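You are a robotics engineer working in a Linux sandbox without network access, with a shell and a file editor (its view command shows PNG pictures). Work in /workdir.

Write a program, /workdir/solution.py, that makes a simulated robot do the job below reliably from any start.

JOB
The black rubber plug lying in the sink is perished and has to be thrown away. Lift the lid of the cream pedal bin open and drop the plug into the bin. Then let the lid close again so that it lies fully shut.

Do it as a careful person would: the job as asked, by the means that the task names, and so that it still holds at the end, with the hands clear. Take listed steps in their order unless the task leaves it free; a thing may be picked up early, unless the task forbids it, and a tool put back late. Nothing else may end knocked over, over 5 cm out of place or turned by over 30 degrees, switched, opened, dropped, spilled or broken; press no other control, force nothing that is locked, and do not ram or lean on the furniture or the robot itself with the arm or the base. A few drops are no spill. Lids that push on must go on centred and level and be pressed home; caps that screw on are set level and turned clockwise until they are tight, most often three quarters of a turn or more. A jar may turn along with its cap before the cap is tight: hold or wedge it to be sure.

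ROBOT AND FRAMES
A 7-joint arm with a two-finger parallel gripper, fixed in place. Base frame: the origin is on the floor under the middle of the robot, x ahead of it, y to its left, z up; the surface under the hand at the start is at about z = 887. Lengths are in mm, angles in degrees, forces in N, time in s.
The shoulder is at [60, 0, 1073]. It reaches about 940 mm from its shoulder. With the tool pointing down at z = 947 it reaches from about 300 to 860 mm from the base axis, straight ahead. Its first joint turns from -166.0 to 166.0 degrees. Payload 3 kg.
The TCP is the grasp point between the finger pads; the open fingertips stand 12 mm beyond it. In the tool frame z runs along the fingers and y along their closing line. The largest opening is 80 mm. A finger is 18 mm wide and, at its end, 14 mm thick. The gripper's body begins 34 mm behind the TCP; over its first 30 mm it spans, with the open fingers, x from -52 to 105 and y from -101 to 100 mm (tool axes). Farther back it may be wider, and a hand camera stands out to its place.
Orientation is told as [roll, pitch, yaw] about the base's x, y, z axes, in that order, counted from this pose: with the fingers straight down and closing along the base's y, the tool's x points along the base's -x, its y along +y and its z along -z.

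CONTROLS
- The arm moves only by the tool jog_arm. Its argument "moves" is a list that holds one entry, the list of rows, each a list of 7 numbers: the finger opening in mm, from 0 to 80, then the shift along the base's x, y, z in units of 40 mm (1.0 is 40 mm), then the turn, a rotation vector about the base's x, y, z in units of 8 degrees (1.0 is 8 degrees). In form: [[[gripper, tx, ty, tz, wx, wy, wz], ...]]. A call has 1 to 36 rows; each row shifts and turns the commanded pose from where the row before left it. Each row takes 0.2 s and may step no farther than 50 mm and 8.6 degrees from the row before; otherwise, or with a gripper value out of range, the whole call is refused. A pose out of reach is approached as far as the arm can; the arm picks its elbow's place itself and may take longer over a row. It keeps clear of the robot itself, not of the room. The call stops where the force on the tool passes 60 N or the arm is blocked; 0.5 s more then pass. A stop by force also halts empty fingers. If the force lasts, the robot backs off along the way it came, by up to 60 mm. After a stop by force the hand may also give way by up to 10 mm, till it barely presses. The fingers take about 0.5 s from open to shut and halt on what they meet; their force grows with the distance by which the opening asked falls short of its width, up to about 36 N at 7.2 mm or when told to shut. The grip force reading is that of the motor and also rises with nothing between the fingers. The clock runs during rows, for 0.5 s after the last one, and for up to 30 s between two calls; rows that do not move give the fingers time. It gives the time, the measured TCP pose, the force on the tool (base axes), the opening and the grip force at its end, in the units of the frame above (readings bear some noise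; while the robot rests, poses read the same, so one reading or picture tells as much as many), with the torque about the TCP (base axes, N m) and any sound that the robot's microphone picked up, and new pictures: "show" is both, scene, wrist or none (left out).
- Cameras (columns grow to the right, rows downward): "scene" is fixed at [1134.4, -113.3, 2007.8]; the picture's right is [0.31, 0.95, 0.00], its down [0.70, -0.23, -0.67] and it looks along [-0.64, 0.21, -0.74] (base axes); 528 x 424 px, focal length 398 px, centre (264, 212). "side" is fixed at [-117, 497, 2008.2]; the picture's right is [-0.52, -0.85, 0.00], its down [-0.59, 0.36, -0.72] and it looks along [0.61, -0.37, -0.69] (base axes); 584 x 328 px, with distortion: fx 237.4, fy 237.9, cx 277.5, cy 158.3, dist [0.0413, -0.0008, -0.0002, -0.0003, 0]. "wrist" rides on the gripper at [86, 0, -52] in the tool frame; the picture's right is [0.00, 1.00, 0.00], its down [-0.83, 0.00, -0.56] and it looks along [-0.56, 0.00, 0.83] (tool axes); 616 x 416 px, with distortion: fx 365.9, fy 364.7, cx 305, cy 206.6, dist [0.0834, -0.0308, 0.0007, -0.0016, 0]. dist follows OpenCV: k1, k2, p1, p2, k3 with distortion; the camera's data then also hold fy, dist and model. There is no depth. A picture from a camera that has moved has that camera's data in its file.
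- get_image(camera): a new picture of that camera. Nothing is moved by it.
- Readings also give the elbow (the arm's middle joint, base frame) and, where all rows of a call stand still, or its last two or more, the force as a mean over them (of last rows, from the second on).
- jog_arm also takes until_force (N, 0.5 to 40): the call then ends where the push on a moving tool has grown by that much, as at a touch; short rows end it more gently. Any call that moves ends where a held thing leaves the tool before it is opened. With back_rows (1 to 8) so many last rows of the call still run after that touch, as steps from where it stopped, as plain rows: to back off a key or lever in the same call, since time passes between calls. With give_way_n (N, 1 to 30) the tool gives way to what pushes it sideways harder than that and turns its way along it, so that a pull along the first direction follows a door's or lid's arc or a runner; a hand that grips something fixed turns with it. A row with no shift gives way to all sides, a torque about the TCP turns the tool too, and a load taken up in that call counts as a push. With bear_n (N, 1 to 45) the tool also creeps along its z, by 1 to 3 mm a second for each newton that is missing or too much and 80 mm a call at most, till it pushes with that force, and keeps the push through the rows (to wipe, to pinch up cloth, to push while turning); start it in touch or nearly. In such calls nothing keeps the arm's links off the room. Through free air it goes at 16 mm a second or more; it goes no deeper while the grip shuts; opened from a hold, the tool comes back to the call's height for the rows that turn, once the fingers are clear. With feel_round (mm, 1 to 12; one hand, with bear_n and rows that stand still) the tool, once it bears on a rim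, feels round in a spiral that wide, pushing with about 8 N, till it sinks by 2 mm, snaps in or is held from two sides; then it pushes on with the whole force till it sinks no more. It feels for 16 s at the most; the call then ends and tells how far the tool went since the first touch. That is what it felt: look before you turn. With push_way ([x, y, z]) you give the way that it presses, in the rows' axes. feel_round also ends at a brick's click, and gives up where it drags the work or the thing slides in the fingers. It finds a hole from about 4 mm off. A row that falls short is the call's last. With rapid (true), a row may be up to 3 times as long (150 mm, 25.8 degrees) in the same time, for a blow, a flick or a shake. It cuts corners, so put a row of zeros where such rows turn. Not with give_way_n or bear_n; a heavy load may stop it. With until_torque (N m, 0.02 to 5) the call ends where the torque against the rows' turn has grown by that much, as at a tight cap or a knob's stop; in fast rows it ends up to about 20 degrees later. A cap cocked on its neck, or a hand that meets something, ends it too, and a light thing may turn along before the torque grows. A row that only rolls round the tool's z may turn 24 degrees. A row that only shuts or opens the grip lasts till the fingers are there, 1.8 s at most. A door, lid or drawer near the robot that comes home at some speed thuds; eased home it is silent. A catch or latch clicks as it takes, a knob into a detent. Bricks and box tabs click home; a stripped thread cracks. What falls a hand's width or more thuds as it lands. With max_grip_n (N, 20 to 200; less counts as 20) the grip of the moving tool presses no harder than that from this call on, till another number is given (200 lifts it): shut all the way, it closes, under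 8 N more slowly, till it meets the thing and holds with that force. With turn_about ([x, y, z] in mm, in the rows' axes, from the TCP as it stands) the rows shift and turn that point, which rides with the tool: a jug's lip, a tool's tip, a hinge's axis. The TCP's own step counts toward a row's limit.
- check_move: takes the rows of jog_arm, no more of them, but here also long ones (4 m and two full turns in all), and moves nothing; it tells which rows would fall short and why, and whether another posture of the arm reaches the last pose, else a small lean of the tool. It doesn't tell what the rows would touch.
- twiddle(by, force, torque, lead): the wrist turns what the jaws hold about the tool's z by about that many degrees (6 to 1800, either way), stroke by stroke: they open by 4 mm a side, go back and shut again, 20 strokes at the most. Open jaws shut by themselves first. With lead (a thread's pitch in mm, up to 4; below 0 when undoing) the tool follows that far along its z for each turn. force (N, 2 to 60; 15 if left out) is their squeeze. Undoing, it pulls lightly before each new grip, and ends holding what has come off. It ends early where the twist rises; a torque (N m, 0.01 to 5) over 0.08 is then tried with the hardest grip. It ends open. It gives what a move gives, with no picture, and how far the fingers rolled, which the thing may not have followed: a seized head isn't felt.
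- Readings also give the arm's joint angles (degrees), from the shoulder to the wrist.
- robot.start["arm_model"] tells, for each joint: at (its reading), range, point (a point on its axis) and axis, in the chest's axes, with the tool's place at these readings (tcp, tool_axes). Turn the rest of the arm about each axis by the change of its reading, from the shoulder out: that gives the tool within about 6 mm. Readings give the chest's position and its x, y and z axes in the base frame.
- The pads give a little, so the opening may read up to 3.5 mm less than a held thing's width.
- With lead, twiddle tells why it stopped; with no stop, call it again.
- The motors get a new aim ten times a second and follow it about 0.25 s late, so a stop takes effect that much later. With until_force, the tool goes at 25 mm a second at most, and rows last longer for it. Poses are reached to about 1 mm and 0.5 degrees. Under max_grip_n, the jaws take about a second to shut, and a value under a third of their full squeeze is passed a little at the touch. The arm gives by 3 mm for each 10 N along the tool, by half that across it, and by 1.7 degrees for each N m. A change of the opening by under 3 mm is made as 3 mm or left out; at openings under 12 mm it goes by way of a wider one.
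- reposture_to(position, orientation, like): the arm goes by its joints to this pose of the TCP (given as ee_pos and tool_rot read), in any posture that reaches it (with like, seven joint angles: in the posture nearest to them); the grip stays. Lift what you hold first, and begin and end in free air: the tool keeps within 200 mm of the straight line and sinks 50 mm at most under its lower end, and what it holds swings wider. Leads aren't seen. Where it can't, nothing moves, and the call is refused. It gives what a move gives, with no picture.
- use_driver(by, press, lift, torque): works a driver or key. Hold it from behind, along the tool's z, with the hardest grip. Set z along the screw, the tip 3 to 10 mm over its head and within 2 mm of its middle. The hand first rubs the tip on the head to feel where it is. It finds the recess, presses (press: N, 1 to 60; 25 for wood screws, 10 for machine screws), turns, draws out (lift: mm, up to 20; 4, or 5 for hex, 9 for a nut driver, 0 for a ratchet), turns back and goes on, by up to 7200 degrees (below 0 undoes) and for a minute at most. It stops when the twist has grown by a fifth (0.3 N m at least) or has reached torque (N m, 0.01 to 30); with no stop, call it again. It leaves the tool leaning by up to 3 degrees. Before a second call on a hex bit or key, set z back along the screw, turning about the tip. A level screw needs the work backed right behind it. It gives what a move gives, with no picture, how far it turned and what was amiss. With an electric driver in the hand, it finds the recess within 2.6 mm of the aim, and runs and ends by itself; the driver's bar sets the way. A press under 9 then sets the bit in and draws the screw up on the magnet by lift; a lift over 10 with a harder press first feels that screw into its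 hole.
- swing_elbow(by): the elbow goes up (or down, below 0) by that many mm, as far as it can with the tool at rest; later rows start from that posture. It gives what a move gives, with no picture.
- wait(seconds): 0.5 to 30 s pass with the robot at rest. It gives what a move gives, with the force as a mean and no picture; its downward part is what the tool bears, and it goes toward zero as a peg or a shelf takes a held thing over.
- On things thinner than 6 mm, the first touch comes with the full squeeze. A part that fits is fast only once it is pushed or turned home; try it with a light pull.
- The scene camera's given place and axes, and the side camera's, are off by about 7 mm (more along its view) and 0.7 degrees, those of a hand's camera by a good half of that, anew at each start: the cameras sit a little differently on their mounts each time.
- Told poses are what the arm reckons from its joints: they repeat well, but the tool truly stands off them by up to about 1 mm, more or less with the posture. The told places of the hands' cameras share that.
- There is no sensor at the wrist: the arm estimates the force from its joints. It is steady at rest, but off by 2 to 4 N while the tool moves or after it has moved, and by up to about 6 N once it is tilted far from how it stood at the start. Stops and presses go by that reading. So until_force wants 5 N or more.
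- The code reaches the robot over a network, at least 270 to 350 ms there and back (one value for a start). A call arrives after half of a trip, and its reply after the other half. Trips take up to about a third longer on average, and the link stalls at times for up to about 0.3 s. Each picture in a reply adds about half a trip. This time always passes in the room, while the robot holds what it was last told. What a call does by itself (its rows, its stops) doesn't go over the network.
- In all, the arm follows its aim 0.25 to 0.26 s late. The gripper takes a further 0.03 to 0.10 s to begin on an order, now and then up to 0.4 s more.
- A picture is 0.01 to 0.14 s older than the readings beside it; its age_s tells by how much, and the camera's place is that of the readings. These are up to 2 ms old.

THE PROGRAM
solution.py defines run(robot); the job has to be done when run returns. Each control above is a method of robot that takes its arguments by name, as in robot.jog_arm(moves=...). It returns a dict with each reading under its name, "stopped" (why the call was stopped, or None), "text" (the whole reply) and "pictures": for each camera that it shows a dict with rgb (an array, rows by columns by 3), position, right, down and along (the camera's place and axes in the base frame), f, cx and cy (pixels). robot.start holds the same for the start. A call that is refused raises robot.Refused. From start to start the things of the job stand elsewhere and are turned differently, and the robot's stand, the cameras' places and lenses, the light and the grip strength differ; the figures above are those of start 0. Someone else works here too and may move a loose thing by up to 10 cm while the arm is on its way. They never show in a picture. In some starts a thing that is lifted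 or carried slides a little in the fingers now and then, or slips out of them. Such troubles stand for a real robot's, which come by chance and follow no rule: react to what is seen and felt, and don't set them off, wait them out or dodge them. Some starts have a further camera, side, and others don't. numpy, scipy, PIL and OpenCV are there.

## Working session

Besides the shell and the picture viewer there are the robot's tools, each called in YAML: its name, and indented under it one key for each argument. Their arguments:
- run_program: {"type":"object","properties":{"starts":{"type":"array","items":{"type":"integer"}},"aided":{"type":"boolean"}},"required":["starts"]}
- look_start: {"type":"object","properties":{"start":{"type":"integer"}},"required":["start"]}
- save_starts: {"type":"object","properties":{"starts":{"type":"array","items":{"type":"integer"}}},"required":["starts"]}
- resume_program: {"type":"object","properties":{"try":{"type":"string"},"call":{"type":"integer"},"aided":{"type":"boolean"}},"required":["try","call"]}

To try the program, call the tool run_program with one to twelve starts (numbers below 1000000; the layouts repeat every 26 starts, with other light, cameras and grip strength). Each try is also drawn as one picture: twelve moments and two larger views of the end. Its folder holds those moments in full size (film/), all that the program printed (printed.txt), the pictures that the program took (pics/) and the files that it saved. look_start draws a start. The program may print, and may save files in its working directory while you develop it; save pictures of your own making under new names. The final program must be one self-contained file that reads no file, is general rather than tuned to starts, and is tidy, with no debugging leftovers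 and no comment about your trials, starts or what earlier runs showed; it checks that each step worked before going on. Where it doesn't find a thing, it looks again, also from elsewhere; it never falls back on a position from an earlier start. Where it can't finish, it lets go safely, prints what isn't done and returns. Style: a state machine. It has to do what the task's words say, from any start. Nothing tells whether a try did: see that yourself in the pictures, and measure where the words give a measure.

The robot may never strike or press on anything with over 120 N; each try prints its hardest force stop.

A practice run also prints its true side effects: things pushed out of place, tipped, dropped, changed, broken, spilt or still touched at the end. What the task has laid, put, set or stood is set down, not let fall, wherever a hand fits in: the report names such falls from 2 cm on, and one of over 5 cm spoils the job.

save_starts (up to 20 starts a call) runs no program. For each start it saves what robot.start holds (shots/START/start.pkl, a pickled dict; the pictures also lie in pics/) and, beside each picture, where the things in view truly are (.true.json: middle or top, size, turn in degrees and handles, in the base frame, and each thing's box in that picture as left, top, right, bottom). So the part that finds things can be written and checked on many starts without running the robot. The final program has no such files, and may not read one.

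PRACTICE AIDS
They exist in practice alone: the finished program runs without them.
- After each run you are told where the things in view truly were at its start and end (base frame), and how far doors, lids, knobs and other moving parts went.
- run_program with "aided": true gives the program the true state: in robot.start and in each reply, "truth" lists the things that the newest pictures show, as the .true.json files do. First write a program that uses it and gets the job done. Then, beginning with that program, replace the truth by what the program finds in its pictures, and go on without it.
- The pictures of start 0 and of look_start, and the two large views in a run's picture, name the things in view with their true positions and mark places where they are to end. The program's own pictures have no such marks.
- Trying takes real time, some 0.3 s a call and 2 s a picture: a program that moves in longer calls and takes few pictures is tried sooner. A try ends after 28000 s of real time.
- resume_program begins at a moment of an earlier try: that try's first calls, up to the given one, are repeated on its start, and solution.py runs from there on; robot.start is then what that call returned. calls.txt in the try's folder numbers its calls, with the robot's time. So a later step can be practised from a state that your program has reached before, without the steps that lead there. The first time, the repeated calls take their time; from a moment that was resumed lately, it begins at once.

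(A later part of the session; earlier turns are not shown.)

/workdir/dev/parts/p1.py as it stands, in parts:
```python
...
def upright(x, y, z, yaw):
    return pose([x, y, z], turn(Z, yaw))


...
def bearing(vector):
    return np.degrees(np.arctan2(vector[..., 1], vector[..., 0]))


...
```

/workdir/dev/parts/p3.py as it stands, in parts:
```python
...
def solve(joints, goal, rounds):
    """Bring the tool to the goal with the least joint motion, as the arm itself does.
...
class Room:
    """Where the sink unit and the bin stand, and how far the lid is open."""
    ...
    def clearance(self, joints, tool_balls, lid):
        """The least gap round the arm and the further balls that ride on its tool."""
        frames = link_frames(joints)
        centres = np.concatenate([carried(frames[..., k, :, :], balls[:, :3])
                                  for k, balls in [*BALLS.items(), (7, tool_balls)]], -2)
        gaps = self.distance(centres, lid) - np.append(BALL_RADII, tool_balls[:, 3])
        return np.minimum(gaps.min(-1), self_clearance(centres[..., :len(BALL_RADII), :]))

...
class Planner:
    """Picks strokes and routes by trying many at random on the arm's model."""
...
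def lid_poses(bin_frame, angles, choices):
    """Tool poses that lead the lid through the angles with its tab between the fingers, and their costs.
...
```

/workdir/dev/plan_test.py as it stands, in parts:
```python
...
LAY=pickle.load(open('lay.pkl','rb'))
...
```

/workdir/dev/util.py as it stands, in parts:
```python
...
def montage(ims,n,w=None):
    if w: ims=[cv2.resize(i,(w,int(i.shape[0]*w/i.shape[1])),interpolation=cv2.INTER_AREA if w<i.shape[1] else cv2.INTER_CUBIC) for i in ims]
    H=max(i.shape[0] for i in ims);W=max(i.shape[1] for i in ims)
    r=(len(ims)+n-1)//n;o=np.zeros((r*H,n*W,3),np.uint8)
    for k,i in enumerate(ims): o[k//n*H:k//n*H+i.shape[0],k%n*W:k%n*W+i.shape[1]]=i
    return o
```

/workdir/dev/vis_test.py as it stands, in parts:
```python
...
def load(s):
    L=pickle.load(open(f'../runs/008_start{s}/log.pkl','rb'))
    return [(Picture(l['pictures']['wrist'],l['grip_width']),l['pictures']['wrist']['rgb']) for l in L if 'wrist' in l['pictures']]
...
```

```bash
cd /workdir/dev && cat util.py base.py vis_test.py; python -c "
import pickle,numpy as np
np.set_printoptions(precision=0,suppress=True,linewidth=200)
L=pickle.load(open('lay.pkl','rb'))
for s in range(26):
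    k,b,p=L[s]
    d=np.array(b[:2])-[60,0]
    print(s,np.array(k),np.array(b),np.array(p),'dist %.0f  tab rel %.0f'%(np.hypot(*d),(b[3]-np.degrees(np.arctan2(d[1],d[0]))+180)%360-180))
"; ls /workdir /workdir/runs
```

```text
import pickle,json,glob,numpy as np,cv2
def start(s): return pickle.load(open(f'/workdir/shots/{s}/start.pkl','rb'))
def truth(s):
    T={}
    for f in glob.glob(f'/workdir/shots/{s}/pics/*.true.json'):
        for t in json.load(open(f))['things']: T[t['name']]=t
    return T
def proj(c,P):
    P=np.asarray(P,float)-c['position']
    x=P@np.array(c['right']);y=P@np.array(c['down']);z=P@np.array(c['along'])
    z=np.maximum(z,1e-3)
    x=x/z;y=y/z
    if 'dist' in c:
        k1,k2,p1,p2,k3=c['dist'];r2=np.minimum(x*x+y*y,2.5)
        k=1+k1*r2+k2*r2*r2+k3*r2**3
        x,y=x*k+2*p1*x*y+p2*(r2+2*x*x),y*k+p1*(r2+2*y*y)+2*p2*x*y
    return np.stack([c['f']*x+c['cx'],c.get('fy',c['f'])*y+c['cy']],-1)
def ortho(c,o,ang,z,ur,vr,res=1.5):
    a=np.radians(ang);eu=np.array([np.cos(a),np.sin(a),0]);ev=np.array([-np.sin(a),np.cos(a),0])
    U,V=np.meshgrid(np.arange(ur[0],ur[1],res),np.arange(vr[1],vr[0],-res))
    P=np.array([o[0],o[1],z])+U[...,None]*eu+V[...,None]*ev
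    p=proj(c,P).astype(np.float32)
    return cv2.remap(c['rgb'][:,:,::-1].copy(),p[...,0],p[...,1],cv2.INTER_LINEAR)
def montage(ims,n,w=None):
    if w: ims=[cv2.resize(i,(w,int(i.shape[0]*w/i.shape[1])),interpolation=cv2.INTER_AREA if w<i.shape[1] else cv2.INTER_CUBIC) for i in ims]
    H=max(i.shape[0] for i in ims);W=max(i.shape[1] for i in ims)
    r=(len(ims)+n-1)//n;o=np.zeros((r*H,n*W,3),np.uint8)
    for k,i in enumerate(ims): o[k//n*H:k//n*H+i.shape[0],k%n*W:k%n*W+i.shape[1]]=i
    return o
import numpy as np, pickle
from scipy.spatial.transform import Rotation as Rot
DOWN=np.diag([-1.,1,-1])
def Rz(a): return Rot.from_euler('z',a,degrees=True).as_matrix()
def Ry(a): return Rot.from_euler('y',a,degrees=True).as_matrix()
def Rx(a): return Rot.from_euler('x',a,degrees=True).as_matrix()
class A:
    def __init__(s,robot):
        s.r=robot;s.last=robot.start;s.g=min(80.,robot.start['grip_width']);s.log=[]
    @property
    def p(s): return np.array(s.last['ee_pos'])
    @property
    def R(s): return Rot.from_euler('xyz',s.last['tool_rot'],degrees=True).as_matrix()@DOWN
    def rows(s,poses,step=40,turn=8):
        p,R=s.p,s.R;rows=[]
        for P,Q in poses:
            P=np.array(P,float);w=Rot.from_matrix(Q@R.T).as_rotvec(degrees=True)
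            n=max(1,int(np.ceil(max(np.linalg.norm(P-p)/step,np.linalg.norm(w)/turn))))
            rows+=[[s.g,*((P-p)/n/40),*(w/n/8)]]*n
            p,R=P,Q
        return [[float(v) for v in r] for r in rows]
    def go(s,poses,step=40,turn=8,show='none',**k):
        rows=s.rows(poses,step,turn)
        for i in range(0,len(rows),36):
            s.last=s.r.jog_arm(moves=[rows[i:i+36]],show=show if i+36>=len(rows) else 'none',**k)
            s.rep()
            if s.last['stopped']: break
        print('   aim',np.round(poses[-1][0],1))
        return s.last
    def grip(s,g,n=3,show='none',**k):
        s.g=g;s.last=s.r.jog_arm(moves=[[[g,0,0,0,0,0,0]]*n],show=show,**k);s.rep()
    def rep(s):
        s.log.append(s.last);l=s.last
        print(len(s.log)-1,'t',l['time'],l['ee_pos'],l['tool_rot'],'F',l['ft_force'],'g',l['grip_width'],l['grip_force'],'q',l['joint angles'],l['stopped'],{k:v for k,v in l.items() if k not in('time','ee_pos','tool_rot','ft_force','ft_torque','grip_width','grip_force','joint angles','stopped','text','pictures','truth','elbow','chest position','chest axes')})
        for t in l.get('truth') or []:
            if 'lid' in t['name']: print('      lid',t['now'],t['pivot'])
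    def save(s): pickle.dump([dict(s.r.start)]+[dict(l) for l in s.log],open('log.pkl','wb'))
def look(cam,target,roll=0):
    """tool pose with the wrist camera at cam looking at target"""
    cam=np.array(cam,float);d=np.array(target,float)-cam
    az=np.degrees(np.arctan2(d[1],d[0]));el=np.degrees(np.arctan2(np.hypot(d[0],d[1]),-d[2]))
    R=Rz(az)@Ry(-(el-34.3))@DOWN
    return cam-R@np.array([86,0,-52.]),R
import time,sys
from util import *
exec(open('parts/p1.py').read()+open('parts/p2.py').read())
PAD_THICK=9.5;PAD_TIP=9.0
CAMERA=pose([86,0,-51.3],np.array([[0,1,0],[-.8265,0,-.563],[-.563,0,.8265]]).T)
def load(s):
    L=pickle.load(open(f'../runs/008_start{s}/log.pkl','rb'))
    return [(Picture(l['pictures']['wrist'],l['grip_width']),l['pictures']['wrist']['rgb']) for l in L if 'wrist' in l['pictures']]
if __name__=='__main__':
  out={}
  for s in (0,1,2,5,9,11,12,13,16,20,23,25):
    P=[p for p,_ in load(s)];t=time.time()
    m=search_mount(P);sk=search_sink(P,m);t1=time.time()
    rim=rim_outline()
    th=[(p,lambda v:upright(*v[6:10]),lambda e:rim) for p in P]+[(p.with_fingers(),lambda v,p=p:p.frame,lambda e,p=p:pad_outline(p.opening)) for p in P]
    v,c=fit(th,np.r_[m,sk],[3]*3+[.4]*3+[20,20,15,3],lambda v:v[:6],(12,6,3));t2=time.time()
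    b,a=search_bin(P,v[:6],upright(*v[6:]));t3=time.time()
    th+=[(p,lambda v:upright(v[10],v[11],v[8],v[12]),lambda e:bin_outline(e,0)) for p in P]
    v,c=fit(th,np.r_[v,b],[3]*3+[.4]*3+[20,20,15,3,10,10,5],lambda v:v[:6],(6,3))
    T=truth(s)['pedal bin'];out[s]=v
    np.set_printoptions(precision=1,suppress=True,linewidth=200)
    print(s,m[:3],v[:6],'sink',v[6:10],'d',v[6:10]-sk,'err',np.r_[v[10:12]-T['centre'][:2],v[8]-T['foot_top_z'][0],(v[12]-T['yaw']+90+180)%360-180],c.reshape(3,-1,2).sum(1).ravel(),np.diff([t,t1,t2,t3,time.time()]))
  pickle.dump(out,open('fit8.pkl','wb'))
0 [372. 454. 887.  40.] [668. 100. 887.  88.] [467. 497. 647.] dist 616  tab rel 79
1 [200. 645. 895.  49.] [ 604.  369.  895. -187.] [134. 732. 655.] dist 657  tab rel 139
2 [198. 690. 888.  44.] [ 440.  350.  888. -139.] [ 81. 602. 648.] dist 517  tab rel 178
3 [585. 452. 889.  -5.] [ 667.   64.  889. -199.] [654. 558. 649.] dist 610  tab rel 155
4 [554. 464. 880.  -2.] [ 558.   -8.  880. -238.] [544. 593. 640.] dist 498  tab rel 123
5 [566. 326. 883.  -5.] [ 684. -126.  883. -215.] [547. 233. 643.] dist 637  tab rel 156
6 [538. 340. 892.   4.] [ 613.   34.  892. -239.] [442. 472. 652.] dist 554  tab rel 117
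7 [ 707. -141.  890.  -41.] [ 436. -430.  890. -252.] [690. -13. 650.] dist 571  tab rel 157
8 [537. 303. 893.   0.] [ 567.  -81.  893. -137.] [579. 367. 653.] dist 513  tab rel -128
9 [742.  22. 882. -39.] [ 608. -368.  882.   16.] [725. -37. 642.] dist 660  tab rel 50
10 [198. 631. 895.  44.] [ 465.  205.  895. -266.] [101. 633. 655.] dist 454  tab rel 67
11 [ 709. -128.  878.  -47.] [ 433. -367.  878. -104.] [ 743. -196.  638.] dist 523  tab rel -59
12 [ 532. -321.  877.  -39.] [ 192. -621.  877. -222.] [ 435. -284.  637.] dist 635  tab rel -144
13 [493. 428. 883.   6.] [ 570.  -23.  883. -266.] [629. 337. 643.] dist 511  tab rel 97
14 [439. 426. 877.  45.] [ 571.   78.  877. -180.] [571. 465. 637.] dist 517  tab rel 171
15 [652. 346. 885.   3.] [ 698.  -30.  885. -230.] [532. 419. 645.] dist 639  tab rel 133
16 [499. 282. 894.  -3.] [ 598. -146.  894.  -89.] [422. 385. 654.] dist 557  tab rel -74
17 [566. 423. 886.   6.] [ 582.   39.  886. -198.] [693. 405. 646.] dist 523  tab rel 158
18 [512. 450. 883.   0.] [631. -20. 883.  68.] [652. 408. 643.] dist 571  tab rel 70
19 [675.  -4. 894. -40.] [ 543. -414.  894. -196.] [730.  24. 654.] dist 636  tab rel -155
20 [375. 451. 896.  48.] [518. 153. 896.  45.] [325. 538. 656.] dist 483  tab rel 27
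21 [778. -54. 887. -42.] [ 504. -482.  887. -199.] [727.  78. 647.] dist 655  tab rel -152
22 [571. 414. 879.  -2.] [ 573.   64.  879. -225.] [568. 373. 639.] dist 517  tab rel 128
23 [501.  39. 890.   5.] [ 399. -316.  890. -194.] [429. 141. 650.] dist 463  tab rel -151
24 [469. 500. 889.   6.] [610. 133. 889. -61.] [456. 439. 649.] dist 566  tab rel -75
25 [508. 518. 890.   5.] [ 521.   13.  890. -111.] [441. 539. 650.] dist 461  tab rel -113
/workdir:
dev
pics
runs
shots
solution.py
start0

/workdir/runs:
004_start19
005_start19
006_start19
007_start19
008_start0
008_start1
008_start11
008_start12
008_start13
008_start16
008_start2
008_start20
008_start23
008_start25
008_start5
008_start9
```

View /workdir/start0/pics/000_scene.png

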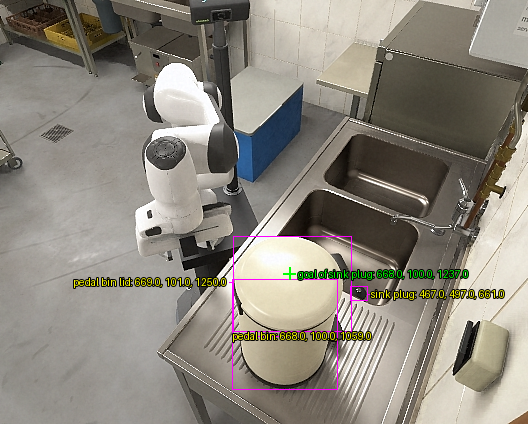

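```bash
cd /workdir/dev && cat > diag.py <<'E'
from plan_test import *
for s in (1,2,3,5,19,21,14):
    k,b,p=LAY[s];room=Room(upright(*k),upright(*b),0);P=Planner(room)
    angles=np.linspace(0,87,19)
    ranges=[(26, 64), (-1, 1), (-65, 65), (-8, 14), (-10, 10), (-80, 80), (-40, 55), (-35, 35)]
    low,high=np.array(ranges,float).T;n=6000
    ch=P.random.uniform(low,high,(n,8));poses,cost=lid_poses(room.bin,angles,ch)
    seeds=P.random.uniform(*SEED_RANGE,(n,7));seeds[:,0]+=bearing(poses[:,0,:3,3]-SHOULDER)
    al=np.flatnonzero(np.isfinite(cost));q=seeds[al];o=[s,len(al)]
    for i,lid in enumerate(np.r_[0,0,angles,87,87]):
        q,r=solve(q,poses[al,i],3 if i else 20)
        sl=abs(q[:,None]-JOINT_RANGE).min((1,2))>4
        g=room.clearance(q,P.NO_BALLS,lid)>4
        o.append('%d:%d/%d/%d'%(i,r.sum(),(r&sl).sum(),(r&sl&g).sum()))
        m=r&sl&g;al=al[m];q=q[m]
        if not len(al):break
        if i==0: o.append(str(np.c_[ch[al][:4,1:4],q[:4]]))
    print(*o)
E
OMP_NUM_THREADS=1 python diag.py
```

```text
1 3289 0:2038/1747/1406 [[  -0.  -60.   -8.   72.   35.   -5.   69.  -77.  132. -173.]
 [  -1.  -14.   12.   69.   -3.    3.  126.  -98.   99. -146.]
 [   0.   -0.   -4.   68.  -17.   -2.  131.  -93.   74.   20.]
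 [   1.  -53.    5.   69.   27.    1.   78.  -76.  128.   28.]] 1:1406/1392/1320 2:1320/1320/1320 3:1319/1313/1311 4:1308/1304/1303 5:1301/1298/1298 6:1290/1283/1281 7:1265/1249/1244 8:1215/1171/1156 9:1093/1022/1011 10:911/840/821 11:732/666/653 12:560/521/496 13:412/389/374 14:290/267/253 15:185/174/164 16:108/103/94 17:66/64/53 18:30/23/13 19:7/6/3 20:2/2/2 21:2/2/2 22:2/2/2
2 3289 0:1636/994/697 [[  -0.  -60.   -8.   75.  -34.   12.  150.  -80.   99. -163.]
 [   1.   41.   -8.    5.  -58.    1.  160.   83.   76. -190.]
 [   1.  -53.    5.   35.  -58.   38.  157.  -62.   61.   21.]
 [  -0.   11.   -5.   61.  -71.  -38.  164. -115.   -1. -194.]] 1:695/684/595 2:595/595/595 3:593/588/582 4:572/566/560 5:548/531/530 6:509/488/481 7:467/454/444 8:435/417/394 9:389/379/364 10:362/356/338 11:335/333/307 12:307/306/293 13:293/293/282 14:277/276/271 15:250/248/238 16:188/184/175 17:125/119/110 18:62/57/50 19:28/24/21 20:8/7/5 21:5/5/5 22:3/3/3
3 3289 0:2079/1685/1227 [[  -0.  -60.   -8.   42.    7.    3.  109.  -76.  121. -161.]
 [   1.   55.    8.   58.  -56.  -57.  165.  -31.  -25. -118.]
 [  -1.  -14.   12.   44.  -28.   -1.  151. -108.   85. -143.]
 [   0.   -0.   -4.   47.  -42.  -14.  152. -106.   60.   17.]] 1:1220/1196/1107 2:1107/1106/1106 3:1101/1099/1099 4:1095/1093/1090 5:1083/1070/1070 6:1057/1049/1046 7:1021/998/992 8:967/913/895 9:860/809/805 10:781/722/707 11:688/648/635 12:599/571/554 13:496/484/467 14:382/369/356 15:262/255/240 16:158/155/144 17:88/83/73 18:39/37/29 19:13/12/7 20:3/2/1 21:1/1/1 22:1/1/1
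5 3289 0:2010/1623/1610 [[  -0.  -60.   -8.   24.    9.    2.  107.  -78.  118. -161.]
 [   1.   41.   -8.  -35.  -44.   24.  149.  117.   28. -196.]
 [  -0.   12.   -1.  -69.  -75.   65.  145.  145.   15.    9.]
 [   1.   55.    8.   48.  -57.  -63.  161.  -30.  -24. -124.]] 1:1609/1563/1473 2:1473/1473/1473 3:1469/1462/1462 4:1453/1443/1443 5:1427/1411/1411 6:1395/1369/1366 7:1326/1291/1286 8:1249/1175/1154 9:1117/1053/1044 10:1013/956/937 11:915/877/858 12:798/781/753 13:670/651/627 14:479/471/451 15:316/309/288 16:176/174/157 17:74/69/58 18:19/17/13 19:3/3/1 20:0/0/0
19 3289 0:1872/1423/1422 [[  -0.  -60.   -8.  -31.  -38.   -0.  151. -114.   49. -157.]
 [   1.   41.   -8. -104.   -8.   25.  118.   78.  101. -204.]
 [  -0.   65.   14.  -45.   16.  -38.  100.   83.  132.  -42.]
 [  -0.   12.   -1.  -95.  -31.   20.  145.  106.   80.  -23.]] 1:1417/1346/1265 2:1265/1265/1265 3:1260/1245/1245 4:1232/1218/1218 5:1200/1181/1181 6:1155/1130/1129 7:1106/1087/1082 8:1066/1048/1033 9:1022/1012/1008 10:998/994/982 11:962/957/933 12:849/846/821 13:696/693/666 14:478/471/451 15:291/278/251 16:149/138/118 17:46/44/41 18:9/8/4 19:2/2/1 20:0/0/0
21 3289 0:1787/1350/1350 [[  -0.  -60.   -8.  -41.  -34.   -2.  148. -122.   43. -151.]
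 [   1.   41.   -8. -113.   -0.   29.  111.   74.  101. -204.]
 [  -0.   65.   14.  -57.   24.  -34.   90.   86.  136.  -41.]
 [  -0.   12.   -1. -100.  -23.   19.  139.  103.   81.  -25.]] 1:1349/1296/1214 2:1214/1214/1214 3:1208/1190/1190 4:1183/1168/1168 5:1148/1132/1132 6:1106/1087/1086 7:1068/1053/1047 8:1028/1014/1000 9:987/980/975 10:965/962/949 11:900/893/870 12:765/759/735 13:602/593/566 14:392/382/367 15:244/233/208 16:118/112/95 17:38/37/33 18:9/8/4 19:1/1/0
14 3289 0:1610/899/523 [[  -0.  -60.   -8.   44.  -24.   11.  143.  -76.  108. -159.]
 [   1.  -53.    5.    4.  -45.   41.  150.  -63.   78.   27.]
 [   0.  -47.   -1.   89.  -39.  -25.  153.  -93.  122.   25.]
 [   0.   30.    3.   47.  -89.  -62.  166. -129.    5.  -25.]] 1:520/512/432 2:432/432/431 3:431/430/418 4:409/408/400 5:398/391/387 6:379/375/367 7:359/344/332 8:322/306/291 9:280/262/256 10:251/239/235 11:233/227/217 12:216/213/204 13:203/202/197 14:195/194/190 15:179/178/173 16:142/142/136 17:98/96/88 18:59/58/50 19:29/28/24 20:11/11/8 21:8/8/8 22:6/6/6
```

```bash
cd /workdir/dev && python -c "
from util import *
L=pickle.load(open('../runs/005_start19/log.pkl','rb'))
ims=[l['pictures']['wrist']['rgb'][:,:,::-1] for l in L if 'wrist' in l['pictures']]
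print(len(ims))
cv2.imwrite('a.jpg',montage(ims[-9:],3,500))
"; cat ../runs/005_start19/printed.txt | cut -c1-150 | grep -v aim | tail -40
```

```text
8
11 t 25.0 [640.3, -441.8, 1499.5] [0.2, -75.0, -16.4] F [1.2, 1.9, -0.2] g 0.0 43.9 q [-2.7, 12.7, -44.2, 72.8, 60.1, 36.7, -53.0] None {"joints allow
      lid 87.8 [663.0, -449.0, 1243.0]
12 t 26.0 [652.3, -446.4, 1499.9] [0.3, -74.9, -16.4] F [-0.2, -0.6, 1.2] g 0.0 44.1 q [-4.9, 16.1, -43.8, 68.8, 61.9, 38.2, -52.2] None {"joints allo
      lid 90.7 [663.0, -449.0, 1243.0]
13 t 28.2 [552.4, -416.5, 1519.3] [-1.7, -75.1, -14.3] F [1.7, 1.8, -0.1] g 0.0 44.4 q [3.0, -8.4, -41.5, 90.3, 41.4, 30.8, -49.2] None {"joints allow
      lid 90.7 [663.0, -449.0, 1243.0]
14 t 49.4 [552.5, -416.5, 1519.2] [-1.6, -75.1, -14.3] F [1.8, 1.7, -0.1] g 0.0 44.6 q [3.0, -8.4, -41.5, 90.3, 41.4, 30.7, -49.2] None {'mean force':
      lid 90.7 [663.0, -449.0, 1243.0]
15 t 51.9 [539.3, -413.3, 1548.4] [0.1, -45.2, -16.6] F [1.6, -1.4, 0.2] g 0.0 44.7 q [-19.6, 19.2, -47.4, 39.8, 43.7, 87.8, -30.4] None {"joints allo
      lid 90.7 [663.0, -449.0, 1243.0]
16 t 53.6 [559.1, -420.1, 1548.1] [0.2, -46.8, -16.3] F [1.5, -1.0, -0.3] g 0.0 45.1 q [-32.7, 28.0, -39.6, 24.0, 49.4, 90.8, -26.7] None {'out of rea
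      lid 90.7 [663.0, -449.0, 1243.0]
17 t 54.7 [562.4, -420.4, 1547.8] [0.0, -47.1, -16.2] F [1.1, -0.5, -0.2] g 0.0 44.8 q [-32.7, 28.0, -38.7, 24.2, 48.5, 90.1, -26.5] None {'out of rea
      lid 90.7 [663.0, -449.0, 1243.0]
18 t 56.8 [608.9, -433.7, 1532.3] [0.5, -51.8, -16.6] F [0.9, -0.4, 0.6] g 0.0 45.1 q [-31.6, 29.5, -32.0, 27.8, 44.7, 79.6, -26.8] None {'out of reac
      lid 90.7 [663.0, -449.0, 1243.0]
19 t 58.7 [654.3, -444.5, 1516.5] [0.1, -57.3, -16.1] F [0.3, -0.1, 0.3] g 0.0 44.3 q [-31.9, 34.7, -29.7, 25.2, 46.2, 71.0, -26.8] None {'out of reac
      lid 90.7 [663.0, -449.0, 1243.0]
20 t 59.8 [651.5, -445.9, 1514.5] [0.0, -58.1, -16.3] F [0.8, 0.6, 1.0] g 0.0 44.1 q [-24.9, 27.8, -33.1, 39.3, 45.4, 65.0, -30.8] None {"joints allow
      lid 90.7 [663.0, -449.0, 1243.0]
21 t 61.6 [637.1, -441.0, 1514.9] [-0.1, -58.0, -15.9] F [1.4, 0.6, 0.6] g 0.0 44.6 q [-21.0, 21.9, -33.9, 48.4, 43.3, 62.5, -33.4] None {"joints allo
      lid 90.7 [663.0, -449.0, 1243.0]
22 t 62.8 [623.2, -437.2, 1512.2] [0.0, -58.2, -16.4] F [0.6, 1.9, 0.6] g 0.0 44.1 q [-17.4, 16.7, -34.5, 56.5, 40.7, 59.2, -34.6] None {"joints allow
      lid 90.7 [663.0, -449.0, 1243.0]
23 t 64.0 [610.8, -433.8, 1509.2] [0.0, -58.0, -15.8] F [0.9, 0.3, -0.3] g 0.0 43.8 q [-15.7, 13.0, -34.5, 61.7, 39.2, 57.8, -36.0] None {"joints allo
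      lid 90.7 [663.0, -449.0, 1243.0]
24 t 65.2 [597.3, -429.9, 1506.4] [0.0, -58.0, -16.4] F [1.3, 1.3, 0.4] g 0.0 44.9 q [-13.6, 8.9, -34.6, 67.2, 36.3, 55.4, -35.9] None {"joints allow 
      lid 90.7 [663.0, -449.0, 1243.0]
25 t 66.5 [597.2, -429.9, 1506.5] [0.0, -58.0, -16.4] F [1.8, 1.4, 0.2] g 0.0 44.0 q [-13.6, 8.9, -34.6, 67.1, 36.3, 55.5, -35.9] None {'mean force': 
      lid 90.7 [663.0, -449.0, 1243.0]
26 t 67.8 [597.2, -429.9, 1506.6] [0.0, -58.0, -16.4] F [1.7, 1.4, 0.2] g 0.0 44.5 q [-13.6, 8.9, -34.6, 67.1, 36.3, 55.5, -35.9] None {'mean force': 
      lid 90.7 [663.0, -449.0, 1243.0]
27 t 69.2 [597.2, -429.9, 1506.6] [0.0, -58.0, -16.4] F [1.7, 1.4, 0.2] g 0.0 44.7 q [-13.6, 8.9, -34.6, 67.1, 36.3, 55.5, -35.9] None {'mean force': 
      lid 90.7 [663.0, -449.0, 1243.0]
28 t 70.5 [597.2, -429.9, 1506.6] [0.0, -58.0, -16.4] F [1.7, 1.4, 0.2] g 0.0 43.9 q [-13.6, 8.9, -34.6, 67.1, 36.3, 55.5, -35.9] None {'mean force': 
      lid 90.7 [663.0, -449.0, 1243.0]
29 t 71.8 [597.2, -429.9, 1506.6] [0.0, -58.0, -16.4] F [1.8, 1.4, 0.2] g 0.0 44.0 q [-13.6, 8.9, -34.6, 67.1, 36.3, 55.5, -35.9] None {'mean force': 
      lid 90.7 [663.0, -449.0, 1243.0]
30 t 73.2 [597.2, -429.9, 1506.6] [0.0, -58.0, -16.4] F [1.7, 1.4, 0.2] g 0.0 44.2 q [-13.6, 8.9, -34.6, 67.1, 36.3, 55.5, -35.9] None {'mean force': 
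      lid 90.7 [663.0, -449.0, 1243.0]
```

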